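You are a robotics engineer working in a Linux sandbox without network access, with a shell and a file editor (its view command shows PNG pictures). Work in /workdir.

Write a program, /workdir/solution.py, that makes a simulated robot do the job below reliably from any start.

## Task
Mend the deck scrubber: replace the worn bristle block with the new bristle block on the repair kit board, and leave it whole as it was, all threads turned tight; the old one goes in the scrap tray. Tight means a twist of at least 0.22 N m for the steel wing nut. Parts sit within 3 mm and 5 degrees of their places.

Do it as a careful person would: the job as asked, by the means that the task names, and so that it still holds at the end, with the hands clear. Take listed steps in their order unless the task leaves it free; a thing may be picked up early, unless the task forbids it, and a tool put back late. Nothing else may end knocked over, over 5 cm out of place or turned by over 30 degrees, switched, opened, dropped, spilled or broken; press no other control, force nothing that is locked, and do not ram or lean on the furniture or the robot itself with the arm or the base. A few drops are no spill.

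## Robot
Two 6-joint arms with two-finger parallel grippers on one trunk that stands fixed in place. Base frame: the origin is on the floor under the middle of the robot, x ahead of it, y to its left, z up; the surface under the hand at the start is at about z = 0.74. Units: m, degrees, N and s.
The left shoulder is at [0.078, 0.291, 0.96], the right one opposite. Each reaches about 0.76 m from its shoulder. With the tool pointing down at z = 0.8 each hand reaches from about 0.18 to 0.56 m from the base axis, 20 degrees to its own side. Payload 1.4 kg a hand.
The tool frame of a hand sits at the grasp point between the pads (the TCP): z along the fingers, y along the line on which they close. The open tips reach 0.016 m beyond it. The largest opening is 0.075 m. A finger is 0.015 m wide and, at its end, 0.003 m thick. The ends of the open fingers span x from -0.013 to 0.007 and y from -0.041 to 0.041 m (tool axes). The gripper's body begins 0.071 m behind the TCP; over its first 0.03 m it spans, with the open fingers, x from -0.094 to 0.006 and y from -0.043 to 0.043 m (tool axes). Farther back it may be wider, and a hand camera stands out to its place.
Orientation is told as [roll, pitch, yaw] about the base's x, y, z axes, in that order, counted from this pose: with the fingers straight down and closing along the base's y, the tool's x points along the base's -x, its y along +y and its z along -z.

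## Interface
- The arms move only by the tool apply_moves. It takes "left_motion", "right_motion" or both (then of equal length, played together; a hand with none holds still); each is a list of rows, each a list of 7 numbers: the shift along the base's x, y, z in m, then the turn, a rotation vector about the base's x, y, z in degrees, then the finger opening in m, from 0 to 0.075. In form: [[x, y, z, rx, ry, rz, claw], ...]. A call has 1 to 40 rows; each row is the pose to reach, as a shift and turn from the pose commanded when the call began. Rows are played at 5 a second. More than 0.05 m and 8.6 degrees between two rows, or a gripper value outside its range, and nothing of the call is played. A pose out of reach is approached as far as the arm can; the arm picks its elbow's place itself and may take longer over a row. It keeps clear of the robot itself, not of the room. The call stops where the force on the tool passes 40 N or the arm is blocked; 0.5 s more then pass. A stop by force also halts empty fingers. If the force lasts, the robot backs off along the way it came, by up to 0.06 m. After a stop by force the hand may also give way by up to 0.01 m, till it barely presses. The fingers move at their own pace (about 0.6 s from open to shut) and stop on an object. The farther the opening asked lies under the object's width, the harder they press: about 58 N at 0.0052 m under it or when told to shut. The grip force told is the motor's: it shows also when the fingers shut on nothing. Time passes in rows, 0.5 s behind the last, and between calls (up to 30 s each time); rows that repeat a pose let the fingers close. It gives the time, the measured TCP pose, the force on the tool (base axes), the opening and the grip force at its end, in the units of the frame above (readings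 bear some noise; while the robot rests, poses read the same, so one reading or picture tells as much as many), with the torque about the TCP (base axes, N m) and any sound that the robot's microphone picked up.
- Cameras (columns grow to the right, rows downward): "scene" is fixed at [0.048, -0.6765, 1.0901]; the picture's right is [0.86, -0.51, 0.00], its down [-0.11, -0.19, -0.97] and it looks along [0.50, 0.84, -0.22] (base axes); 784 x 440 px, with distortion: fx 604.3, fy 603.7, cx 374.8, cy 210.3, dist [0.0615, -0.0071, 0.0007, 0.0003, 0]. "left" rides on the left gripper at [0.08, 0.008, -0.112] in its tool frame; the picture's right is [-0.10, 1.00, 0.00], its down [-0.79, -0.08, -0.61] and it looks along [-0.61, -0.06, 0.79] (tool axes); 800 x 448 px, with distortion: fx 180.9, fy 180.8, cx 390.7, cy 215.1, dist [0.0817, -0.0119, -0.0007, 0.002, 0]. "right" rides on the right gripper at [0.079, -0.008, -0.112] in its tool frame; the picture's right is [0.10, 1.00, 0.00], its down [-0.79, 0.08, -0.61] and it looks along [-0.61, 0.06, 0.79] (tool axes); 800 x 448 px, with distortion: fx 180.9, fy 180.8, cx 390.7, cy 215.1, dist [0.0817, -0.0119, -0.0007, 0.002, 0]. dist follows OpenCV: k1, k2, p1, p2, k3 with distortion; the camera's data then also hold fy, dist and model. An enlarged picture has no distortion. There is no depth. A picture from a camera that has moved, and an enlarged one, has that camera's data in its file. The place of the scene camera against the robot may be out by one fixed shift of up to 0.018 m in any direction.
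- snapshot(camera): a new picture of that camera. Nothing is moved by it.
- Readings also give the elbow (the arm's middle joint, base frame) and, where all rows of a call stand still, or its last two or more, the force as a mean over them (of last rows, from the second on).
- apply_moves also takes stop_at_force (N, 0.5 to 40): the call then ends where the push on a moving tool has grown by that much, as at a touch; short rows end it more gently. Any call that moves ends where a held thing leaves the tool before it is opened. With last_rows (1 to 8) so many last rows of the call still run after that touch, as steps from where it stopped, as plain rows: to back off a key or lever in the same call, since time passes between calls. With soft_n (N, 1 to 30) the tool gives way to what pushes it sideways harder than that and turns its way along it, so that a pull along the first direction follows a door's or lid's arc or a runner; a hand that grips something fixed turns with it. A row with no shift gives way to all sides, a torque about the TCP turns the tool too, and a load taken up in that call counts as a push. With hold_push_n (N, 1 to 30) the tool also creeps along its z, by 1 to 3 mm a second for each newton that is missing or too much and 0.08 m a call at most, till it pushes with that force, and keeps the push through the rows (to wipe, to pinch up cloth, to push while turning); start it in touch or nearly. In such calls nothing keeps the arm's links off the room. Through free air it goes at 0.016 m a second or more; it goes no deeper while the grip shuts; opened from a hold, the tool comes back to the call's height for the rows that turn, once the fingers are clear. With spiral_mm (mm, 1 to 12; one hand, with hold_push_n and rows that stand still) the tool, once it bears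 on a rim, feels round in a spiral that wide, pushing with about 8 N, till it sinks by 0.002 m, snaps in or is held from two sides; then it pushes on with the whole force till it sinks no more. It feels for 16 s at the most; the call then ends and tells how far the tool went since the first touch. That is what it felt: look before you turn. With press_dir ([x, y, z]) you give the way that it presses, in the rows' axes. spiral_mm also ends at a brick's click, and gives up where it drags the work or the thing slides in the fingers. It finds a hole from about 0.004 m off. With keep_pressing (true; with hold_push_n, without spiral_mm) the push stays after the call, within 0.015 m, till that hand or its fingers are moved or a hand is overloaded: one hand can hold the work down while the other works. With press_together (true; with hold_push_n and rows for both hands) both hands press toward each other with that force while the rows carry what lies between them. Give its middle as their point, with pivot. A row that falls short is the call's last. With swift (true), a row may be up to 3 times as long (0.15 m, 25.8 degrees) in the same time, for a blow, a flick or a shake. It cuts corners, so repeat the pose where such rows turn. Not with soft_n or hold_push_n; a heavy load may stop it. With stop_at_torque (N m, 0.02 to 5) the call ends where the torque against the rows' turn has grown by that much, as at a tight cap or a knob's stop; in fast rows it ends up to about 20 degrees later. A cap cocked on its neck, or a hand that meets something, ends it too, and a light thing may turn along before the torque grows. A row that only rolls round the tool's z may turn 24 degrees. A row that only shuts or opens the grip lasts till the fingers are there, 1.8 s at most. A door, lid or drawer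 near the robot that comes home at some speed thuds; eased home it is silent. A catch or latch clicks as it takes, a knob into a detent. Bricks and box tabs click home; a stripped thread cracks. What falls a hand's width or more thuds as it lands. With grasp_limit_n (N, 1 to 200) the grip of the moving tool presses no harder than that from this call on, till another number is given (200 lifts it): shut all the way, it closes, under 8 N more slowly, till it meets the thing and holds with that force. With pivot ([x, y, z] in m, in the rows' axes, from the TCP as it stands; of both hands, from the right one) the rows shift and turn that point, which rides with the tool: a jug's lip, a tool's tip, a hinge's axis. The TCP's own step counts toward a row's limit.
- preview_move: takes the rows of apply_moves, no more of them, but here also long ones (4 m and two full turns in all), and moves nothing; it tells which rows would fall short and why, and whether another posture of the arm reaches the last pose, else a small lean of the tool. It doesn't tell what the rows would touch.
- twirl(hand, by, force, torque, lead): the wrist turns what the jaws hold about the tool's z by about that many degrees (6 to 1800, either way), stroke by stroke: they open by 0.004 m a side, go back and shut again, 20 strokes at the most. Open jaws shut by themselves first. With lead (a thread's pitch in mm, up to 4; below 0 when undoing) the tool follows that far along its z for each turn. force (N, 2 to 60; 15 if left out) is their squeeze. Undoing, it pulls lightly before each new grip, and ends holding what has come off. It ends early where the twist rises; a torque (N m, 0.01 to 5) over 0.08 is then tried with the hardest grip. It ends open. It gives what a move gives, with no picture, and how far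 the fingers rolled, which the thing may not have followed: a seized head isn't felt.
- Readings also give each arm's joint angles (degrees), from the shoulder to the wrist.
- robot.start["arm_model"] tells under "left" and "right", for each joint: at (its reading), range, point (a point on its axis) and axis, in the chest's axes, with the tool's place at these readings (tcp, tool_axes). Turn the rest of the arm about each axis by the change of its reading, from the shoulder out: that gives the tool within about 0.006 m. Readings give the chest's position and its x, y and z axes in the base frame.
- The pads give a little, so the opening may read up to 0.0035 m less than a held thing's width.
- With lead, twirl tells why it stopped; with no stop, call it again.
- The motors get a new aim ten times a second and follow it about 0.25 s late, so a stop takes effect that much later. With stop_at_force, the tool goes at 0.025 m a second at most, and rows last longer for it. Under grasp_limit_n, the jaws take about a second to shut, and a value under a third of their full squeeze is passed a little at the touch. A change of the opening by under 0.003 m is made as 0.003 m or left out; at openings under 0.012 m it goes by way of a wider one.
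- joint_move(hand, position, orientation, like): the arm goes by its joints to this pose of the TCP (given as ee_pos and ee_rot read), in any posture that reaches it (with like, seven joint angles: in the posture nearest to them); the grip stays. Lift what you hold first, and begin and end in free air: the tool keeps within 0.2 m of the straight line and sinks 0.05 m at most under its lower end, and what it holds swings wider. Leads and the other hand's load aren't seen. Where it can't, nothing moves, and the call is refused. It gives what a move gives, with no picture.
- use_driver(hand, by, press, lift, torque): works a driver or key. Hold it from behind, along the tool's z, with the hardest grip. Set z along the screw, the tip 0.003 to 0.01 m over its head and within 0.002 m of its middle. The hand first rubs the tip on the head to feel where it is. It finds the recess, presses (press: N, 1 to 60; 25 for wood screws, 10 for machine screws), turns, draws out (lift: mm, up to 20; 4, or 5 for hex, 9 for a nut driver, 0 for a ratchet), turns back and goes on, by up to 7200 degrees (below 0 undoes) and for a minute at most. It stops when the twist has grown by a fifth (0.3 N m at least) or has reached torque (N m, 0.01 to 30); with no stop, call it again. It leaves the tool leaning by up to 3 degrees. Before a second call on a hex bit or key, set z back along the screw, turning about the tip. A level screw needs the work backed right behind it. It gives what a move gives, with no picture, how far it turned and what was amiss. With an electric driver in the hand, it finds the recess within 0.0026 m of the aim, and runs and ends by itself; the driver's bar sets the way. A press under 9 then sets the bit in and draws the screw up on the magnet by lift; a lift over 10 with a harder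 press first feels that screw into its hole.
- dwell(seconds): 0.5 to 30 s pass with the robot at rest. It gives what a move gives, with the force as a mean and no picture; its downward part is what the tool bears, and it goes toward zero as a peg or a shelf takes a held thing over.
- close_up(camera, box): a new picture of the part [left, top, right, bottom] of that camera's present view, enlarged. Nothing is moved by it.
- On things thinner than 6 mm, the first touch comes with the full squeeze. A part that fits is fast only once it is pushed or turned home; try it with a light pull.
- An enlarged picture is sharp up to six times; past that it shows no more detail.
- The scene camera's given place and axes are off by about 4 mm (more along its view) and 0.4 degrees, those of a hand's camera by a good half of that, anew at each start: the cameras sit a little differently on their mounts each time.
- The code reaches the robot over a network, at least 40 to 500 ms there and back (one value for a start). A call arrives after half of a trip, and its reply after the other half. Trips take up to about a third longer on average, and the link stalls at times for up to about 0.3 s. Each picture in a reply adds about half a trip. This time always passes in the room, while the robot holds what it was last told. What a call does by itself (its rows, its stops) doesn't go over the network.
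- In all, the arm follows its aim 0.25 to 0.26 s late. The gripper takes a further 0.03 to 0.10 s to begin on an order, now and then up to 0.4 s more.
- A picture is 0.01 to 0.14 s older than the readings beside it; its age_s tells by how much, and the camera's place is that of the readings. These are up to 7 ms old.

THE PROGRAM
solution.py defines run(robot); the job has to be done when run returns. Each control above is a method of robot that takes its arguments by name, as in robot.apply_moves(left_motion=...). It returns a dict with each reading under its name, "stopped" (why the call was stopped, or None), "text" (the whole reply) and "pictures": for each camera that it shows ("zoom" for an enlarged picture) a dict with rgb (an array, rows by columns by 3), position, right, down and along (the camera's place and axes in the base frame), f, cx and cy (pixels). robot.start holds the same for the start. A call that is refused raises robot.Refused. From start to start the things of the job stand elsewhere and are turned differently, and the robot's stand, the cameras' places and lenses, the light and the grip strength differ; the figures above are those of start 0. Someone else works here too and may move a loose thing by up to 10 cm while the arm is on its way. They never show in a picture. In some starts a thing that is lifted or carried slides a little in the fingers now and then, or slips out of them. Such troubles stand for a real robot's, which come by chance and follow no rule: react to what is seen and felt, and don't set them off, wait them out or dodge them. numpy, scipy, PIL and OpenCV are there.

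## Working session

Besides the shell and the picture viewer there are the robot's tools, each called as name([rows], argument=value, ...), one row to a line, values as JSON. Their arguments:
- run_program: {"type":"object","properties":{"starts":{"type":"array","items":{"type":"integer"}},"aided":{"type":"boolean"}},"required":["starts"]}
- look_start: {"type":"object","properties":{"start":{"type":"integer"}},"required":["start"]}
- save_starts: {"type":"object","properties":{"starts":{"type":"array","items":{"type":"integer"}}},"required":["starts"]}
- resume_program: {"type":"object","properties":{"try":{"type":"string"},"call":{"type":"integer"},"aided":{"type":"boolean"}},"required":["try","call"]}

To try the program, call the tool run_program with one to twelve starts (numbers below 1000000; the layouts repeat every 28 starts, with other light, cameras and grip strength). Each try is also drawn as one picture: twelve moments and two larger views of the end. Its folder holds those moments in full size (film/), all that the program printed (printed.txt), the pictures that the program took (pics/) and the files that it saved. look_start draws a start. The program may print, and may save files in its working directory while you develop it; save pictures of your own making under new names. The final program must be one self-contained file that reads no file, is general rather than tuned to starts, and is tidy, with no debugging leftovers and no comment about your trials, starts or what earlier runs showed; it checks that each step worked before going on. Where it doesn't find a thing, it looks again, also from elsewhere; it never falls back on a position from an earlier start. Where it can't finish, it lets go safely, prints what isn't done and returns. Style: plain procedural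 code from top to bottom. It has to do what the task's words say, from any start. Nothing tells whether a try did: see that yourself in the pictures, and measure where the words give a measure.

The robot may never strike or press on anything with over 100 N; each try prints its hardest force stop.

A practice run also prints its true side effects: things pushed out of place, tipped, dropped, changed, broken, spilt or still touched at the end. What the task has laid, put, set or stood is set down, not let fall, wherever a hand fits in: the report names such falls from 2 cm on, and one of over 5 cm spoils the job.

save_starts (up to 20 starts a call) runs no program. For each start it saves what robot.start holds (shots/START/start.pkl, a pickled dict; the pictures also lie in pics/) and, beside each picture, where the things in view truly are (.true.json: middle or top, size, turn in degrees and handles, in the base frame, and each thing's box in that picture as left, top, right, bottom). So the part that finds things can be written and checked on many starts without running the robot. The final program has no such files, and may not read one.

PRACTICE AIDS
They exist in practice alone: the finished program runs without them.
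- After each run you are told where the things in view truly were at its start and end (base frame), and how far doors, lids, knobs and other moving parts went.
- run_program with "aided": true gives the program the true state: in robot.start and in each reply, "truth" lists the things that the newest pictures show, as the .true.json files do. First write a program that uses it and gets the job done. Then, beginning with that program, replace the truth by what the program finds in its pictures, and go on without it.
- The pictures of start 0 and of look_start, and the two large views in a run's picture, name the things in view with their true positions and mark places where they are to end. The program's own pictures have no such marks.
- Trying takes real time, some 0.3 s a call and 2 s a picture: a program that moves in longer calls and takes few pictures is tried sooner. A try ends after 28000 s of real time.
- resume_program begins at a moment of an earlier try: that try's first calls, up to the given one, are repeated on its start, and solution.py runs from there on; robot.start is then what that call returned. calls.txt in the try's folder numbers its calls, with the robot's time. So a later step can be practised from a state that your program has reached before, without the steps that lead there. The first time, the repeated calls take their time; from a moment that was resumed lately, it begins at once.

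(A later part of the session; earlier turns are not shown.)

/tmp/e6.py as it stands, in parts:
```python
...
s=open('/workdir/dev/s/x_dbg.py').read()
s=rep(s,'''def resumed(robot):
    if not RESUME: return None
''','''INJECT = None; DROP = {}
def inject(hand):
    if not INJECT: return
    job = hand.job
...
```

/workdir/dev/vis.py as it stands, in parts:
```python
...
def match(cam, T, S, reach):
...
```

```bash
cd /workdir/runs; python3 - <<'E'
import glob,re,numpy as np
rows=[]
for f in sorted(glob.glob('04[2-9]_*/notes.txt')+glob.glob('05*/notes.txt')):
    prev='';step=''
    for l in open(f):
        if l.startswith('====='): step=l.split()[1]
        m=re.match(r'look (\w+) \[([^]]*)\] \[([^]]*)\] (\d+)',l)
        if m and not prev.startswith('holder'):
            d=np.array(m.group(2).split(),float); s=np.array(m.group(3).split(),float)
            rows.append((f[:-10],step,m.group(1),d,s.max(),int(m.group(4)),len(s)))
        if not l.startswith('      #'): prev=l
print(len(rows))
acc=[r for r in rows if r[4]>0.4 and r[5]>180]
dz=np.array([abs(r[3][2]) for r in acc]); print(np.percentile(dz,[50,90,99,99.9]))
for r in acc:
    if abs(r[3][2])>7.5: print(r)
print('rejected',len(rows)-len(acc))
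from collections import Counter
print(Counter((r[1],r[2]) for r in rows if not(r[4]>0.4 and r[5]>180)))
E
sed -n '/trouble305/,/fit_new_block/p' 050_start8014/notes.txt | grep -v "^      #" | cut -c1-170
```

```text
5446
[ 0.64     2.218   12.0326  20.64578]
('042_start57', 'scrap_worn_block', 'left', array([-8.09, -1.45, 20.79,  1.34,  0.15,  0.43]), np.float64(0.5), 482, 3)
('042_start57', 'put_bar_back', 'left', array([  6.84,   0.26, -17.54,  -0.74,   1.36,   0.09]), np.float64(0.65), 563, 6)
('042_start58', 'scrap_worn_block', 'left', array([-6.55, -3.5 , 14.54,  0.6 ,  0.33,  0.69]), np.float64(0.51), 482, 3)
('042_start58', 'put_bar_back', 'left', array([  5.12,   0.34, -12.36,  -0.25,  -0.06,   0.04]), np.float64(0.64), 554, 3)
('042_start60', 'fit_new_block', 'right', array([ 3.71, -3.21, 11.54, -3.15,  1.02,  0.39]), np.float64(0.47), 239, 5)
('042_start60', 'fit_new_block', 'right', array([-5.75, -3.13, -7.94,  1.98, -0.84, -1.14]), np.float64(0.7), 352, 3)
('042_start60', 'put_bar_back', 'left', array([ 6.1 , -2.93, 14.6 ,  2.15,  5.57, -0.11]), np.float64(0.47), 564, 3)
('042_start60', 'put_bar_back', 'left', array([-3.75,  0.99, -9.33, -1.56, -2.95, -0.37]), np.float64(0.58), 623, 3)
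('042_start61', 'fit_new_block', 'right', array([-7.64,  3.31,  8.69, -2.22, -2.19,  0.02]), np.float64(0.57), 547, 3)
('042_start62', 'scrap_worn_block', 'left', array([-3.68, -5.17, 14.41,  0.57,  0.56,  0.76]), np.float64(0.52), 497, 3)
('042_start62', 'put_bar_back', 'left', array([  3.95,   1.75, -10.24,  -0.08,   1.21,  -0.18]), np.float64(0.61), 580, 3)
('042_start63', 'scrap_worn_block', 'left', array([-6.01, -3.78, 22.78,  0.86,  0.91,  0.63]), np.float64(0.48), 506, 3)
('042_start63', 'put_bar_back', 'left', array([  3.95,  -0.14, -17.74,  -0.06,   0.82,  -0.23]), np.float64(0.49), 559, 4)
('042_start64', 'scrap_worn_block', 'left', array([-0.94, -3.89, 13.4 ,  0.56,  0.82,  0.55]), np.float64(0.5), 481, 3)
('042_start64', 'put_bar_back', 'left', array([ 1.48,  0.5 , -9.86,  0.13,  0.54, -0.03]), np.float64(0.63), 579, 3)
('042_start65', 'put_nut_back', 'right', array([ 2.69,  1.4 ,  7.55,  0.06, -0.33,  0.03]), np.float64(0.57), 433, 3)
('042_start66', 'scrap_worn_block', 'left', array([-5.28,  1.05, 12.12,  0.54,  0.28,  0.71]), np.float64(0.52), 479, 3)
('042_start66', 'put_bar_back', 'left', array([  3.47,  -0.77, -11.8 ,  -0.37,   0.24,  -0.4 ]), np.float64(0.64), 537, 3)
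('042_start72', 'scrap_worn_block', 'left', array([-4.27, -4.04, 16.2 ,  0.41,  0.16,  0.43]), np.float64(0.55), 490, 3)
('042_start72', 'put_bar_back', 'left', array([  2.01,   1.95, -11.43,   0.38,   1.24,   0.23]), np.float64(0.46), 572, 11)
('046_start73', 'fit_new_block', 'right', array([-6.94,  1.36,  7.99, -2.14, -2.2 , -0.16]), np.float64(0.6), 556, 3)
('046_start74', 'scrap_worn_block', 'left', array([ 1.18, -4.32, 15.89,  0.49,  1.17,  1.12]), np.float64(0.5), 490, 3)
('046_start74', 'put_bar_back', 'left', array([  0.71,   0.77, -11.27,   0.08,   1.11,  -0.41]), np.float64(0.63), 627, 3)
('046_start75', 'scrap_worn_block', 'left', array([-1.92, -3.99, 10.06, -0.23,  0.22,  0.06]), np.float64(0.62), 492, 3)
('046_start77', 'scrap_worn_block', 'left', array([-5.89, -2.12, 14.93,  0.64,  0.38,  0.78]), np.float64(0.51), 480, 3)
('046_start77', 'put_bar_back', 'left', array([  5.78,   0.58, -11.64,  -0.71,   0.66,  -0.31]), np.float64(0.66), 566, 3)
('046_start78', 'scrap_worn_block', 'left', array([-9.23, -2.81, 20.64,  1.15,  0.33,  0.72]), np.float64(0.52), 491, 3)
('046_start78', 'put_bar_back', 'left', array([  6.88,  -0.09, -18.  ,  -0.83,   0.74,  -0.17]), np.float64(0.63), 591, 4)
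('046_start79', 'scrap_worn_block', 'left', array([-5.47, -2.89, 10.91,  1.16,  0.58,  0.8 ]), np.float64(0.47), 474, 11)
('046_start79', 'fit_new_block', 'right', array([-3.46, -5.54, -9.9 ,  4.95,  0.69,  0.6 ]), np.float64(0.54), 288, 3)
('046_start79', 'put_bar_back', 'left', array([ 5.34,  1.32, -8.71, -0.54,  0.71, -0.18]), np.float64(0.57), 615, 8)
('046_start80', 'put_bar_back', 'left', array([ 6.15, -2.86, 15.18,  1.97,  5.87, -0.09]), np.float64(0.47), 568, 11)
('046_start80', 'put_bar_back', 'left', array([-4.71,  1.53, -9.55, -1.49, -3.23, -0.4 ]), np.float64(0.59), 608, 3)
('046_start81', 'scrap_worn_block', 'left', array([-7.01, -4.21, 14.14,  1.01,  0.74,  0.85]), np.float64(0.48), 498, 3)
('046_start81', 'put_bar_back', 'left', array([  6.21,   0.89, -11.46,  -0.25,   0.54,  -0.36]), np.float64(0.63), 582, 3)
('046_start82', 'scrap_worn_block', 'left', array([-11.05,  -2.34,  17.11,   1.29,  -2.55,   1.54]), np.float64(0.44), 522, 11)
('046_start82', 'scrap_worn_block', 'left', array([-0.18, -1.63,  7.92, -0.7 , -0.8 ,  0.48]), np.float64(0.55), 451, 11)
('046_start82', 'scrap_worn_block', 'left', array([ 1.14,  3.25, -7.56,  0.47,  0.51, -0.84]), np.float64(0.51), 1013, 3)
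('046_start82', 'scrap_worn_block', 'left', array([ 3.12, -4.49, 15.91,  0.16,  1.55,  0.57]), np.float64(0.51), 491, 3)
('046_start82', 'scrap_worn_block', 'left', array([-4.62,  0.7 , 11.35,  1.22, -0.02,  0.27]), np.float64(0.49), 453, 3)
('046_start82', 'put_bar_back', 'left', array([  7.38,   1.82, -11.21,   0.13,   4.55,  -0.84]), np.float64(0.42), 596, 11)
('046_start83', 'scrap_worn_block', 'left', array([-5.58, -3.74, 13.2 ,  0.16,  0.63,  0.9 ]), np.float64(0.53), 489, 3)
('046_start83', 'put_bar_back', 'left', array([  6.21,   2.09, -10.15,  -0.26,   0.41,  -0.14]), np.float64(0.63), 604, 3)
('048_start50020', 'scrap_worn_block', 'left', array([-5.42,  0.79,  7.92,  0.6 , -1.45,  0.93]), np.float64(0.49), 501, 3)
('048_start50020', 'scrap_worn_block', 'left', array([ 1.7 , -4.09, 13.41,  0.43,  1.72,  0.75]), np.float64(0.52), 479, 3)
('048_start50020', 'put_bar_back', 'left', array([ 0.78,  0.39, -9.12, -0.45,  0.78, -0.31]), np.float64(0.62), 587, 3)
('048_start50021', 'scrap_worn_block', 'left', array([ 1.98, -0.92, 15.04,  1.02,  1.19,  0.97]), np.float64(0.43), 509, 11)
('048_start50021', 'scrap_worn_block', 'left', array([ -4.16,  -2.53, -12.54,  -1.63,  -0.63,  -1.72]), np.float64(0.52), 990, 3)
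('048_start50021', 'scrap_worn_block', 'left', array([-4.91, -3.17, 11.89,  0.85,  0.27,  0.73]), np.float64(0.53), 438, 3)
('048_start50022', 'scrap_worn_block', 'left', array([-1.98, -3.65, 15.35,  0.52,  1.48,  0.28]), np.float64(0.51), 494, 3)
('048_start50022', 'put_bar_back', 'left', array([  3.55,  -0.5 , -11.67,  -0.6 ,   0.8 ,   0.14]), np.float64(0.63), 615, 4)
('048_start50023', 'scrap_worn_block', 'left', array([-9.94, -4.06, 21.12,  1.51,  0.05,  0.5 ]), np.float64(0.48), 503, 3)
('048_start50023', 'fit_new_block', 'right', array([-5.88, -6.  ,  9.83, -2.78, -0.65, -0.81]), np.float64(0.61), 233, 3)
('048_start50023', 'fit_new_block', 'right', array([ 3.61,  3.26, -7.83,  1.72,  0.25,  0.4 ]), np.float64(0.71), 463, 4)
('048_start50023', 'put_bar_back', 'left', array([ 8.51,  2.57, -8.88,  1.39,  5.36,  0.85]), np.float64(0.42), 592, 11)
('048_start50023', 'put_bar_back', 'left', array([-2.23,  0.55, -8.22, -2.09, -1.71, -0.96]), np.float64(0.57), 595, 3)
('048_start50024', 'scrap_worn_block', 'left', array([ 0.36, -1.98, 12.64,  0.96, -0.  ,  0.29]), np.float64(0.51), 457, 3)
('048_start50024', 'put_bar_back', 'left', array([ -2.53,   2.97, -10.73,   0.12,   0.76,  -0.5 ]), np.float64(0.62), 631, 3)
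('048_start50025', 'fit_new_block', 'right', array([-5.74,  1.35, 10.15, -1.82, -3.01, -0.35]), np.float64(0.57), 567, 8)
('048_start50026', 'scrap_worn_block', 'left', array([-3.32, -4.63, 17.43,  0.6 ,  0.62,  0.81]), np.float64(0.53), 504, 3)
('048_start50026', 'put_bar_back', 'left', array([-3.81,  0.78, -8.86, -1.61, -2.62, -0.52]), np.float64(0.57), 629, 3)
('048_start50027', 'scrap_worn_block', 'left', array([-7.43, -4.04, 21.91,  1.19,  0.05,  0.8 ]), np.float64(0.48), 485, 3)
('048_start50027', 'put_bar_back', 'left', array([ -4.79,   1.61, -10.49,  -1.87,  -2.83,  -0.81]), np.float64(0.6), 616, 3)
('048_start50029', 'scrap_worn_block', 'left', array([-6.78, -2.1 , 14.48,  0.7 ,  0.55,  0.8 ]), np.float64(0.53), 479, 3)
('048_start50029', 'put_bar_back', 'left', array([ 6.25, -0.01, -9.72, -0.27,  1.47, -0.56]), np.float64(0.52), 615, 3)
('048_start50031', 'fit_new_block', 'right', array([  2.01,  -3.2 , -10.34,   5.19,   2.01,   2.13]), np.float64(0.55), 270, 3)
('048_start50031', 'fit_new_block', 'right', array([-15.6 , -10.65,   8.96,  -1.82,  -2.1 ,  -1.88]), np.float64(0.66), 413, 3)
('049_start50024', 'scrap_worn_block', 'left', array([ 4.09, -3.63, 11.31, -0.06,  1.23,  0.61]), np.float64(0.57), 479, 3)
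('049_start50024', 'put_bar_back', 'left', array([-1.47,  0.09, -7.52, -0.01,  0.59, -0.3 ]), np.float64(0.63), 591, 3)
('049_start50030', 'scrap_worn_block', 'left', array([-4.93, -2.37,  9.03, -0.11, -1.22,  0.85]), np.float64(0.48), 513, 4)
('049_start50030', 'scrap_worn_block', 'left', array([ 2.97,  1.37, -8.8 , -0.26,  0.5 , -1.55]), np.float64(0.52), 1006, 3)
('049_start50030', 'scrap_worn_block', 'left', array([ 4.57, -4.28,  8.89, -0.23,  1.11,  0.62]), np.float64(0.56), 457, 3)
('049_start7002', 'scrap_worn_block', 'left', array([-2.3 , -5.89, 15.61,  0.73,  0.76,  0.68]), np.float64(0.52), 490, 3)
('049_start7002', 'put_bar_back', 'left', array([ 2.830e+00,  2.430e+00, -1.207e+01, -7.400e-01,  9.100e-01,
       -1.000e-02]), np.float64(0.63), 603, 6)
('049_start7006', 'scrap_worn_block', 'left', array([ 4.16, -2.  , 16.17,  0.85,  1.41,  1.04]), np.float64(0.43), 513, 11)
('049_start7006', 'scrap_worn_block', 'left', array([ -4.51,  -1.74, -12.87,  -1.65,  -0.91,  -1.61]), np.float64(0.54), 1013, 3)
('049_start7006', 'scrap_worn_block', 'left', array([-4.5 , -6.08, 14.72,  0.65,  0.41,  0.42]), np.float64(0.52), 484, 3)
('049_start7008', 'scrap_worn_block', 'left', array([-3.62, -4.1 , 13.04,  0.44,  0.91,  0.84]), np.float64(0.51), 489, 3)
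('049_start7008', 'fit_new_block', 'right', array([ 3.61, -4.47, -8.87,  5.27,  1.96,  1.89]), np.float64(0.55), 368, 3)
('049_start7008', 'fit_new_block', 'right', array([-0.94,  4.54,  8.89, -5.42, -1.31, -1.39]), np.float64(0.59), 396, 3)
('049_start7022', 'scrap_worn_block', 'left', array([ 9.44,  0.9 , 15.11,  0.69,  3.16,  0.68]), np.float64(0.41), 501, 11)
('049_start7022', 'scrap_worn_block', 'left', array([ -9.84,  -6.57, -11.04,  -2.31,  -2.46,  -1.19]), np.float64(0.49), 1023, 11)
('049_start7022', 'scrap_worn_block', 'left', array([-9.47, -5.32, 14.74,  0.39,  1.09,  0.86]), np.float64(0.53), 481, 3)
('049_start7022', 'put_bar_back', 'left', array([  8.92,   1.04, -11.3 ,  -0.12,   0.58,  -0.39]), np.float64(0.57), 601, 3)
('049_start7023', 'scrap_worn_block', 'left', array([-6.58, -2.03, 14.74,  0.74,  0.68,  0.53]), np.float64(0.51), 490, 3)
('049_start7023', 'fit_new_block', 'right', array([ -0.12,  -8.12, -10.27,   4.69,   0.67,   0.72]), np.float64(0.55), 269, 3)
('049_start7023', 'fit_new_block', 'right', array([ 2.69,  7.6 ,  7.92, -4.15, -0.75, -0.24]), np.float64(0.6), 333, 6)
('049_start7023', 'put_bar_back', 'left', array([  5.37,  -1.42, -11.14,  -0.89,   0.44,  -0.19]), np.float64(0.67), 572, 3)
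('049_start7025', 'scrap_worn_block', 'left', array([-3.37, -2.35, 13.82,  0.39,  0.61,  0.55]), np.float64(0.52), 486, 3)
('049_start7025', 'put_bar_back', 'left', array([  2.89,  -0.4 , -10.67,  -0.23,   0.54,  -0.32]), np.float64(0.66), 590, 3)
('049_start7026', 'scrap_worn_block', 'left', array([-8.29,  0.25, 13.18, -0.52, -1.78,  0.82]), np.float64(0.49), 521, 3)
('049_start7026', 'scrap_worn_block', 'left', array([  5.13,   1.91, -13.08,   0.04,   0.66,  -1.71]), np.float64(0.53), 1040, 3)
('049_start7026', 'scrap_worn_block', 'left', array([-1.27, -4.8 , 17.83,  0.29,  0.51,  0.84]), np.float64(0.56), 506, 3)
('049_start7026', 'put_bar_back', 'left', array([  0.39,   1.61, -14.76,   0.54,  -0.32,  -0.04]), np.float64(0.53), 623, 4)
('049_start7027', 'scrap_worn_block', 'left', array([-4.05, -3.95, 23.03,  1.44,  0.44,  0.57]), np.float64(0.47), 494, 3)
('049_start7027', 'put_bar_back', 'left', array([ 4.090e+00,  3.030e+00, -1.887e+01, -3.400e-01,  1.520e+00,
        1.000e-02]), np.float64(0.56), 610, 6)
('049_start82', 'scrap_worn_block', 'left', array([ 1.89, -2.22, 14.98,  0.63,  0.67,  1.06]), np.float64(0.43), 523, 11)
('049_start82', 'scrap_worn_block', 'left', array([ -2.99,   0.04, -11.28,  -0.74,  -0.12,  -1.32]), np.float64(0.44), 1030, 11)
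('049_start82', 'scrap_worn_block', 'left', array([-5.19, -4.43, 15.13,  0.84,  0.06,  0.97]), np.float64(0.5), 479, 3)
('050_start8012', 'fit_new_block', 'right', array([-0.38, -3.7 ,  8.86, -1.65,  0.64,  0.42]), np.float64(0.54), 265, 3)
('050_start8012', 'put_bar_back', 'left', array([ 4.88, -2.95, 10.25, -0.03,  4.2 , -0.18]), np.float64(0.46), 554, 11)
('050_start8012', 'put_nut_back', 'right', array([-4.42, -1.63,  7.8 , -0.57, -1.66, -0.1 ]), np.float64(0.66), 805, 3)
('050_start8014', 'scrap_worn_block', 'left', array([-2.77, -4.85, 20.65,  2.55,  0.55,  1.56]), np.float64(0.41), 510, 11)
('050_start8014', 'scrap_worn_block', 'left', array([-1.29,  0.24, 20.3 ,  1.43,  1.97,  1.23]), np.float64(0.43), 436, 11)
('050_start8014', 'scrap_worn_block', 'left', array([  4.08,  -0.42, -18.04,  -2.71,  -1.01,  -1.79]), np.float64(0.42), 1017, 11)
('050_start8014', 'scrap_worn_block', 'left', array([-15.22,  -1.73,  20.15,   0.75,   0.16,   0.53]), np.float64(0.48), 471, 3)
('050_start8014', 'put_bar_back', 'left', array([11.62, -0.63, -8.99,  1.24,  3.31, -0.06]), np.float64(0.46), 598, 11)
('050_start8015', 'scrap_worn_block', 'left', array([-0.93, -5.16, 14.62,  0.44,  1.06,  0.91]), np.float64(0.48), 489, 9)
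('050_start8015', 'put_bar_back', 'left', array([  2.46,   1.5 , -10.62,  -0.23,   0.47,  -0.52]), np.float64(0.58), 580, 3)
('050_start8016', 'scrap_worn_block', 'left', array([ 3.1 , -3.63,  8.26,  0.28,  0.48,  0.  ]), np.float64(0.58), 477, 3)
('050_start8016', 'fit_new_block', 'right', array([ 2.48, -5.98, -9.44,  5.26,  1.64,  1.79]), np.float64(0.54), 363, 3)
('050_start8016', 'fit_new_block', 'right', array([ 0.06,  5.06,  8.51, -4.41, -1.38, -0.84]), np.float64(0.6), 396, 6)
('050_start8017', 'put_bar_back', 'left', array([ 6.86, -1.6 , 11.82,  1.84,  5.15,  0.08]), np.float64(0.46), 564, 11)
('050_start8017', 'put_bar_back', 'left', array([-3.87,  0.99, -7.85, -1.09, -2.69, -0.17]), np.float64(0.62), 618, 3)
('050_start8018', 'scrap_worn_block', 'left', array([-5.47, -2.48, 11.9 ,  0.61, -0.05,  0.64]), np.float64(0.51), 483, 3)
('050_start8018', 'put_bar_back', 'left', array([  3.17,   2.55, -10.6 ,  -0.35,   0.9 ,  -0.65]), np.float64(0.58), 609, 3)
('050_start8020', 'scrap_worn_block', 'left', array([-9.47, -2.18, 19.35,  1.91,  0.29,  0.74]), np.float64(0.5), 481, 3)
('050_start8020', 'put_bar_back', 'left', array([-3.05,  1.33, -8.58, -1.23, -2.23, -0.18]), np.float64(0.62), 616, 3)
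('050_start8021', 'scrap_worn_block', 'left', array([-1.55, -4.21,  9.46, -0.35,  1.31,  0.3 ]), np.float64(0.54), 485, 3)
('050_start8022', 'scrap_worn_block', 'left', array([ 5.090e+00, -2.940e+00,  1.136e+01, -3.500e-01,  1.410e+00,
        1.000e-02]), np.float64(0.57), 478, 3)
('050_start8023', 'scrap_worn_block', 'left', array([-3.9 , -3.21, 16.13,  0.29,  1.16,  0.5 ]), np.float64(0.54), 495, 3)
('050_start8023', 'put_bar_back', 'left', array([  4.29,  -0.14, -13.23,  -0.2 ,   0.61,  -0.07]), np.float64(0.68), 616, 3)
rejected 23
Counter({('put_bar_back', 'left'): 10, ('scrap_worn_block', 'left'): 8, ('fit_new_block', 'right'): 5})
CHECKPOINT trouble305 call 305 t 509.6
holder left [480.68  65.69 749.  ] -2.0 0.71
look left [-8.39 10.84  3.9  -1.79 -0.56 -3.11] [0.61 0.58 0.34] 635
look left [-1.29  0.24 20.3   1.43  1.97  1.23] [0.3  0.41 0.42 0.43 0.36 0.43 0.25 0.26 0.35 0.32 0.35] 436
tray [ 26. 242.   0.   0.   0.   0.] 1.0
look left [  3.5   -0.09 -17.33  -3.13  -1.45  -2.03] [0.15 0.32 0.23 0.21 0.4  0.21 0.2  0.11 0.18 0.25 0.19] 1024
look left [  4.08  -0.42 -18.04  -2.71  -1.01  -1.79] [0.14 0.31 0.24 0.26 0.42 0.23 0.2  0.12 0.27 0.23 0.15] 1017
look left [ 0.82 -0.53 -1.01 -0.13  0.19  0.09] [0.47 0.47 0.46 0.47 0.46 0.47] 979
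   descend [-0.43 -0.16 -1.55]
slide 14 t 535.3 tip [ 27.59 -29.01  26.95] yaw 0.12 lag [-2.91  1.67  0.52] F [-6.06  5.1   0.2 ] w 32.6 15.6  
slide -6 t 537.2 tip [  2.99 -27.37  28.02] yaw -0.01 lag [-0.36  0.52  0.86] F [ 5.65 -3.37 -0.4 ] w 32.6 15.4  
slide -31 t 539.2 tip [-22.44 -25.98  28.44] yaw 0.06 lag [-0.13 -0.83  2.44] F [0.15 0.99 0.  ] w 32.6 15.9  
look left [ 1.87 -1.06 -1.61  0.56  0.38  1.22] [0.51 0.51 0.26] 688
see worn block [-31.77 -26.95  10.92   0.88   2.5    1.41] 0.62
   held worn block [-0.74  0.32 -1.17  0.02  1.85  0.1 ] all [-0.53  0.07 -0.38 -0.05  1.86  0.  ] w 32.0 at [-31.77 -26.95  10.92] 0.62
look left [-1.94  0.28 -2.08 -0.   -0.99 -0.63] [0.59 0.58 0.3 ] 561
see worn block [-57.69 -23.66  42.69   0.01  -1.56  -0.37] 0.66
   held worn block [ 0.21 -0.17  0.75 -0.36 -1.27 -0.23] all [-0.3  -0.11  0.36 -0.41  0.59 -0.22] w 32.0 at [-57.69 -23.66  42.69] 0.66
see worn block [-58.36   4.84  44.39   0.74  -0.     0.25] 0.64
   held worn block [ 0.03 -0.01 -0.07  0.07  0.05 -0.01] all [-0.27 -0.11  0.29 -0.35  0.64 -0.23] w 32.0 at [-58.36   4.84  44.39] 0.64
see worn block [-56.35  59.71  42.85   0.56   0.4    0.04] 0.66
   held worn block [-0.1   0.01  0.03  0.05  0.16  0.03] all [-0.37 -0.1   0.32 -0.3   0.8  -0.21] w 32.0 at [-56.35  59.71  42.85] 0.66
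see worn block [-53.73 111.32  43.06   0.54   0.36   0.33] 0.66
   held worn block [ 0.22  0.15 -0.57  0.2   0.29  0.2 ] all [-0.15  0.05 -0.26 -0.09  1.09 -0.01] w 32.0 at [-53.73 111.32  43.06] 0.66
see worn block [-56.43 165.19  45.97  -0.19  -0.15  -0.17] 0.65
   held worn block [-0.16 -0.09  0.39 -0.06 -0.21 -0.11] all [-0.3  -0.04  0.14 -0.15  0.88 -0.12] w 32.0 at [-56.43 165.19  45.97] 0.65
tray [ 28. 258.   0.   0.   0.  15.] 0.68
see worn block [-13.95 202.72  44.82  -0.14   0.21   0.05] 0.69
   held worn block [-0.31  0.   -0.2  -0.05  0.75  0.14] all [-0.62 -0.04 -0.06 -0.21  1.63  0.01] w 32.0 at [-13.95 202.72  44.82] 0.69
see worn block [ 28.91 241.99  42.39  -0.02  -1.1   -0.22] 0.72
   held worn block [ 0.4  -0.06  0.32 -0.04 -1.1  -0.18] all [-0.21 -0.1   0.25 -0.25  0.53 -0.16] w 32.0 at [ 28.91 241.99  42.39] 0.72
lowered [1.8, 2.0, 1.4, 1.0, 1.4, 7.8, 12.0] t 567.2 tip [ 33.12 242.72  12.21] yaw -0.18 lag [ 1.72 -1.31 -5.88] F [-3.57  0.66 12.  ] w 32.0 53.4  
   set down worn block [ 24.27 242.14  -2.59   0.09  -0.    -0.32]
see worn block [ 25.11 243.9   -1.74   0.62   0.22  -0.09] 0.63
look left [-15.22  -1.73  20.15   0.75   0.16   0.53] [0.23 0.48 0.43] 471
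tray [ 32. 238.   0.   0.   0.  -3.] 1.0
CHECKPOINT scrap_worn_block call 363 t 573.5
===== fit_new_block 573.5
```

```bash
cd /workdir/dev/s; cat ov.py; grep -A1 -E "^look left" /workdir/runs/049_start7027/notes.txt | grep -B0 -A1 -E "23.03|-18.87|e\+01" | cut -c1-120; sed -n '/===== scrap/,/slide 14/p' /workdir/runs/049_start7027/notes.txt | cut -c1-120; cat c_vision.py
```

```text
exec(open('/workdir/dev/s/pre.py').read())
log=load(sys.argv[1]); idx=[int(i) for i in sys.argv[2:]]
sheet([label(draw(view_of(log[i]),scene_of(log[i])),f"{i} {log[i]['hand']} {log[i]['tag']} t={log[i]['t']} {log[i]['score']:.2f}") for i in idx],min(2,len(idx)))
look left [-4.05 -3.95 23.03  1.44  0.44  0.57] [0.28 0.47 0.45] 494
      #114 c305 t524
--
look left [  4.09   3.03 -18.87  -0.34   1.52   0.01] [0.22 0.21 0.2  0.15 0.2  0.56] 610
      #162 c424 t656
===== scrap_worn_block 462.0
look left [ 6.79  1.63 15.41  0.83  2.73  0.87] [0.2  0.32 0.2  0.35 0.33 0.33 0.26 0.34 0.31 0.33 0.29] 504
      #98 c254 t467
tray [ 24. 238.   0.   0.   0.   0.] 0.96
      #99 c254 t467
look left [-1.98 -2.14  0.56 -0.86 -1.14 -0.63] [0.38 0.47 0.47] 967
      #100 c257 t472
look left [ 0.82 -0.43 -0.04 -0.51 -0.54 -0.18] [0.43 0.42 0.42 0.43 0.43 0.44 0.2  0.21 0.18 0.21 0.42] 978
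      #101 c259 t474
   descend [0.58 0.4  0.08]
slide 14 t 482.3 tip [ 29.77 -29.45  27.38] yaw -0.46 lag [-5.88  1.6  -1.97] F [10.1 -5.5  0.9] w 32.5 15.3  
# ---------------------------------------------------------------- fitting shapes to a picture
# A scene is a list of (shape, pose in the camera's frame).

WIDE_VIEW, WORK_VIEW = [190, 10, 590, 234], [220, 70, 560, 260]
LOW_VIEW, TIP_VIEW = [220, 130, 560, 320], [315, 150, 465, 234]
SHADES = dict(red=(16, -7, -9), blue=(-8, -2, 10), gold=(9, 1, -10), orange=(18, -2, -16), wood=(6, 0, -6),
              grey=(-5, -5, -3), dark=(-10, -10, -10))
HUES = dict(red=(358, 12, 0.22), orange=(21, 11, 0.42), gold=(42, 13, 0.5), blue=(217, 15, 0.3), grey=None)


def project(view, points):
    depth = np.maximum(points[..., 2], 0.1)
    x, y = points[..., 0] / depth, points[..., 1] / depth
    if 'dist' in view:
        k1, k2, p1, p2, k3 = view['dist']
        r2 = x * x + y * y
        gain = 1 + r2 * (k1 + r2 * (k2 + r2 * k3))
        x, y = x * gain + 2 * p1 * x * y + p2 * (r2 + 2 * x * x), y * gain + p1 * (r2 + 2 * y * y) + 2 * p2 * x * y
        x = np.where(r2 > 5.5, 1e3, x)
    return np.stack([view['cx'] + view['f'] * x, view['cy'] + view.get('fy', view['f']) * y], -1)


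def camera_pose(view):
    return pose(square(np.array([view['right'], view['down'], view['along']]).T), np.array(view['position']) * 1000)


def in_picture(view, points, border=4):
    pixels, (height, width) = project(view, points), view['rgb'].shape[:2]
    return (points[..., 2] > 20) & (pixels >= border).all(-1) & (pixels < (width - border, height - border)).all(-1)


def tint(view, colour):
    """How much each pixel has this colour, from 0 to 1. Dark backgrounds are not grey; glare in the tray is orange."""
    if colour not in view:
        smooth = cv2.GaussianBlur(view['rgb'].astype(np.float32) / 255, (0, 0), 0.8)
        hue, saturation, value = cv2.split(cv2.cvtColor(smooth, cv2.COLOR_RGB2HSV))
        if colour == 'grey':
            ramps = (0.52 - value / np.percentile(value, 90)) / 0.1, (0.07 - saturation * value) / 0.04
        else:
            middle, width, faintest = HUES[colour]
            ramps = (width - np.abs(wrap(hue - middle))) / 6, (saturation - faintest) / 0.1, (value - 0.12) / 0.06
        image = cv2.morphologyEx(np.clip(np.array(ramps) + 0.5, 0, 1).prod(0), cv2.MORPH_CLOSE, np.ones((9, 9)))
        if colour == 'grey':
            image = cv2.morphologyEx(image, cv2.MORPH_TOPHAT, np.ones((151, 151)))
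        if colour == 'orange':
            for blob in cv2.findContours(np.uint8(image > 0.4), cv2.RETR_EXTERNAL, cv2.CHAIN_APPROX_SIMPLE)[0]:
                cv2.fillConvexPoly(image, cv2.convexHull(blob), 1)
        view[colour] = image
    return view[colour]


def lookup(image, pixels):
    u, v = np.rint(pixels[..., 0]).astype(int), np.rint(pixels[..., 1]).astype(int)
    height, width = image.shape
    inside = (u >= 0) & (u < width) & (v >= 0) & (v < height)
    return np.where(inside, image[v.clip(0, height - 1), u.clip(0, width - 1)], 0)


def trace(scene, rays, shrink=0.0):
    """Depth (in ray lengths) and colour of the first solid on each ray from the camera."""
    depth, colour = np.full(len(rays), np.inf), np.full(len(rays), '', 'U8')
    for shape, T in scene:
        eye, local = inverse(T)[:3, 3], rays @ T[:3, :3]
        for body in shape:
            slope = body.planes[:, :3] @ local.T
            cut = -(body.planes[:, :3] @ eye + body.planes[:, 3] + shrink)[:, None] / np.where(slope == 0, 1e-12, slope)
            enter, leave = np.where(slope < 0, cut, 0).max(0), np.where(slope >= 0, cut, np.inf).min(0)
            hit = (enter < leave) & (enter < depth)
            depth[hit], colour[hit] = enter[hit], body.colour
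    return depth, colour


def outline(view, shape, T, screens, gap=6):
    """Points along the visible edges of a shape, and the edges' directions, in the shape's frame."""
    eye, starts, ends = inverse(T)[:3, 3], [], []
    for body in shape:
        if body.edges:
            left, right = ((body.left * (eye - body.a)).sum(1) > 0), ((body.right * (eye - body.a)).sum(1) > 0)
            drawn = (left != right) | (left & right & body.sharp)
            starts.append(body.a[drawn])
            ends.append(body.b[drawn])
    starts, along = np.vstack(starts), np.vstack(ends) - np.vstack(starts)
    lengths = np.linalg.norm(along, axis=1)
    counts = np.ceil(lengths / 0.7).astype(int)
    edge = np.repeat(np.arange(len(counts)), counts)
    stride = along[edge] / counts[edge, None]
    points = starts[edge] + stride * (np.arange(len(edge)) - (np.cumsum(counts) - counts)[edge] + 0.5)[:, None]
    run = np.linalg.norm(project(view, carry(T, points + stride)) - project(view, carry(T, points)), axis=1)
    seen = np.diff(np.cumsum(run * in_picture(view, carry(T, points))) // gap, prepend=0) > 0
    seen[seen] = trace([(shape, T)] + screens, carry(T, points[seen]), 0.2)[0] >= 1
    return points[seen], (along / lengths[:, None])[edge[seen]]


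def rays_through(view, pixels):
    return np.c_[(pixels - (view['cx'], view['cy'])) / view['f'], np.ones(len(pixels))]


def nearest_edges(view, scene, points, directions, reach):
    """For each outline point of the scene's first shape: the picture's edge near it, the way across, and a weight.

    Far off, only the step in colour that the scene foretells counts; close by, any edge that is not against it."""
    if 'smooth' not in view:
        view['smooth'] = cv2.GaussianBlur(np.sqrt(view['rgb'].astype(np.float32) / 255), (0, 0), 0.7)
    pixels = project(view, carry(scene[0][1], points))
    along = project(view, carry(scene[0][1], points + 0.1 * directions)) - pixels
    along /= np.linalg.norm(along, axis=1)[:, None] + 1e-12
    across = along[:, ::-1] * (-1, 1)
    sides = trace(scene, rays_through(view, np.vstack([pixels + 2 * across, pixels - 2 * across])))[1]
    foretold = np.subtract(*np.array([SHADES.get(side, (0, 0, 0)) for side in sides]).reshape(2, -1, 3)) / 100
    size = np.linalg.norm(foretold, axis=1)

    steps = np.arange(-reach - 1.5, reach + 1.51, 0.5)
    grid = pixels[:, None] + steps[:, None] * across[:, None]
    profile = sum(cv2.remap(view['smooth'], (grid + k * along[:, None]).astype(np.float32), None, cv2.INTER_LINEAR,
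                            borderMode=cv2.BORDER_REPLICATE) for k in range(-2, 3))
    change, steps = (profile[:, 4:] - profile[:, :-4]) / 10, steps[3:-3]
    agreed = (change * foretold[:, None]).sum(-1) / (size[:, None] + 1e-9)
    grey = change.mean(-1)
    strength = np.sqrt(grey ** 2 + 3 * ((change - grey[..., None]) ** 2).sum(-1)) * (agreed > -0.004)
    if reach > 4 and np.mean(size > 0.05) > 0.15:
        strength = 1.7 * agreed.clip(0) * (size > 0.05)[:, None]

    before, peak, after = strength[:, :-2], strength[:, 1:-1], strength[:, 2:]
    merit = np.where((peak >= before) & (peak > after), peak * np.exp(-0.5 * (steps / (0.7 * reach)) ** 2), 0)
    best = np.arange(len(points)), merit.argmax(1)
    before, peak, after = before[best], peak[best], after[best]
    vertex = 0.5 * (before - after) / np.minimum(before - 2 * peak + after, -1e-9)
    offset = steps[best[1]] + 0.5 * np.clip(vertex, -1, 1)
    return pixels + offset[:, None] * across, across, (merit[best] > 0) * np.clip((peak - 0.004) / 0.03, 0, 1)


def fit(view, shape, T, screens, reaches=(8, 5, 3, 2), spread=(20, 20, 20, 10, 10, 10), riders=()):
    """Pull a shape onto the picture's edges; `spread` is how far (mm, degrees) it may be from T in its own axes.

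    Screens and riders may hide it; the riders' poses count from the shape's. Gives the pose, the share of the visible
    outline that lies on edges, and the number of points on that outline."""
    first, stiffness = T, np.diag(1 / np.square(spread, dtype=float))
    for reach in reaches:
        others = screens + [(other, T @ where) for other, where in riders]
        points, directions = outline(view, shape, T, others, 10 if reach > 4 else 6)
        if len(points) < 8:
            return first, 0.0, 0
        found, across, weight = nearest_edges(view, [(shape, T)] + others, points, directions, reach)
        for power in (1, 1, 2, 2):
            misses = [((project(view, carry(T @ twist(step), points)) - found) * across).sum(1)
                      for step in np.eye(7, 6, -1) * 0.01]
            J = (np.array(misses[1:]) - misses[0]).T / 0.01
            trust = weight / (1 + (misses[0] / (0.3 * reach)) ** 2) ** power
            T = T @ twist(-np.linalg.solve(J.T @ (J * trust[:, None]) + stiffness,
                                           J.T @ (trust * misses[0]) + stiffness @ untwist(inverse(first) @ T)))
    return T, np.mean(np.minimum(2 * weight, 1) * np.exp(-0.5 * (misses[0] / 0.7) ** 2)), len(points)


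def best_fit(view, shape, guesses, screens, reaches, spread):
    """The best of the fits from several guesses, and its score."""
    fits = [fit(view, shape, guess, screens, reaches, spread) for guess in guesses]
    return max(fits, key=lambda found: found[1] * found[2] ** 0.5)[:2]


def around(T, distance):
    return [T @ place(x * distance, y * distance) for x, y in ((0, 0), (1, 0), (-1, 0), (0, 1), (0, -1))]


def evidence(view, colour, screens):
    """For each pixel, how much it speaks for this colour; nothing where a known thing is the cause."""
    neutral = 0.58 if colour == 'red' else 0.4
    image = ((tint(view, colour) - neutral) / (1 - neutral)).astype(np.float32)
    for shape, T in screens:
        for body in shape:
            points = carry(T, body.points)
            pixels = project(view, points)[(points[:, 2] > 5) & (np.abs(project(view, points)) < 5000).all(1)]
            if body.colour in (colour, 'dark') and len(pixels) > 2:
                cv2.fillConvexPoly(image, cv2.convexHull(pixels.astype(np.int32)), 0)
    return image


def coloured_points(view, shape, T, gap):
    """Points about `gap` apart on those faces of a shape at T that are turned to the camera, by colour."""
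    points = carry(T, corners(shape))
    sight = 100 * (points.mean(0) - inverse(view['frame'])[:3, 3])
    eye, sideways = points.mean(0) - sight, np.linalg.svd(sight[None])[2][1:]
    spans = (points - points.mean(0)) @ sideways.T
    grid = np.meshgrid(*[np.arange(low + gap / 2, high, gap) for low, high in zip(spans.min(0), spans.max(0))])
    rays = sight + np.stack(grid, -1).reshape(-1, 2) @ sideways
    depth, colours = trace([(shape, place(*-eye) @ T)], rays)
    return {colour: eye + rays[colours == colour] * depth[colours == colour, None]
            for colour in HUES if colour in colours}


def lattice(x, y, step):
    """Points on a level, up to x and y from the origin."""
    ticks = [np.arange(-(half // step), half // step + 1) * step for half in (x, y)]
    return np.stack(np.meshgrid(*ticks, [0]), -1).reshape(-1, 3)


def search(view, shape, T, screens, reach, step, turns):
    """Slide and turn a shape on its level to where its colours fit best. Gives the pose and its merit (up to 1)."""
    shifts = lattice(reach, reach, step)[:, None]
    images = {colour: evidence(view, colour, screens) for colour in HUES.keys() & {body.colour for body in shape}}
    size = np.ptp(corners(shape), axis=0)
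    found = []
    for turn in turns:
        turned = place(*T[:3, 3], turn) @ pose(T[:3, :3])
        patches = coloured_points(view, shape, turned, np.sqrt(size[0] * size[1]) / 15)
        score = sum(lookup(images[colour], project(view, carry(view['frame'], points + shifts))).sum(1)
                    for colour, points in patches.items())
        found.append((score.max(), place(*shifts[score.argmax(), 0]) @ turned, sum(map(len, patches.values()))))
    score, T, count = max(found, key=lambda entry: entry[0])
    return T, score / count


def edge_merits(view, shape, T, shifts):
    """For each shift of a shape from T, how well the picture's edges run along its outline."""
    if 'grain' not in view:
        grey = cv2.GaussianBlur(np.sqrt(view['rgb'].mean(2) / 255), (0, 0), 1)
        slope = np.gradient(grey, axis=1) + 1j * np.gradient(grey, axis=0)
        grain = -slope ** 2 / (np.abs(slope) ** 2 + 0.012 ** 2)
        view['grain'] = cv2.GaussianBlur(grain.real, (0, 0), 1) + 1j * cv2.GaussianBlur(grain.imag, (0, 0), 1)
    seen = view['frame'] @ T
    points, directions = outline(view, shape, seen, [], 4)
    along = (project(view, carry(seen, points + 0.1 * directions)) - project(view, carry(seen, points))) @ (1, 1j)
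    grain = lookup(view['grain'], project(view, carry(view['frame'], carry(T, points) + shifts[:, None])))
    return (grain * np.exp(-2j * np.angle(along))).real.sum(1) / (len(points) + 10)


def transformed(shape, T):
    return [solid(carry(T, body.points), body.colour, body.edges) for body in shape]
```

```bash
cd /workdir/dev/s; ls; wc -l *.py; cat mk.sh; ls /workdir
```

```text
0_head.py
a_math.py
b_model.py
c_vision.py
d_arm.py
e_find.py
ed.py
ev.sh
f0_carry.py
f1_nut.py
f2_bar.py
f3_blocks.py
f9_run.py
fin.py
jumps.py
mk.sh
n.sh
off.py
old
ov.py
ovs.py
pre.py
rw.py
t1.py
t10.py
t11.py
t12.py
t13.py
t14.py
t15.py
t16.py
t17.py
t18.py
t19.py
t2.py
t20.py
t3.py
t4.py
t5.py
t6.py
t7.py
t8.py
t9.py
undef.py
x_dbg.py
    10 0_head.py
   142 a_math.py
    77 b_model.py
   229 c_vision.py
   249 d_arm.py
   220 e_find.py
    14 ed.py
   111 f0_carry.py
   270 f1_nut.py
   238 f2_bar.py
   266 f3_blocks.py
    67 f9_run.py
     8 fin.py
    11 jumps.py
    16 off.py
     3 ov.py
     6 ovs.py
    27 pre.py
     7 rw.py
    20 t1.py
    16 t10.py
     9 t11.py
    30 t12.py
    18 t13.py
    21 t14.py
    30 t15.py
    15 t16.py
    15 t17.py
    28 t18.py
    23 t19.py
     9 t2.py
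    14 t20.py
    16 t3.py
    33 t4.py
    35 t5.py
    32 t6.py
    13 t7.py
    16 t8.py
    16 t9.py
    14 undef.py
    72 x_dbg.py
  2466 total
#!/bin/bash
# mk.sh [run tag] [extra files]
cd /workdir/dev/s; cat a_math.py b_model.py c_vision.py d_arm.py e_find.py f[0-9]_*.py x_dbg.py > /workdir/solution.py
if [ -n "$1" ] && [ ! -f "$1" ]; then echo "RESUME = ('$1', '$2')" >> /workdir/solution.py; grep "CHECKPOINT $2 " /workdir/runs/$1/notes.txt; shift; shift; fi
for f in "$@"; do cat $f >> /workdir/solution.py; done
python3 -m py_compile /workdir/solution.py
__pycache__
dev
pics
runs
shots
solution.py
start0
tab.py
```

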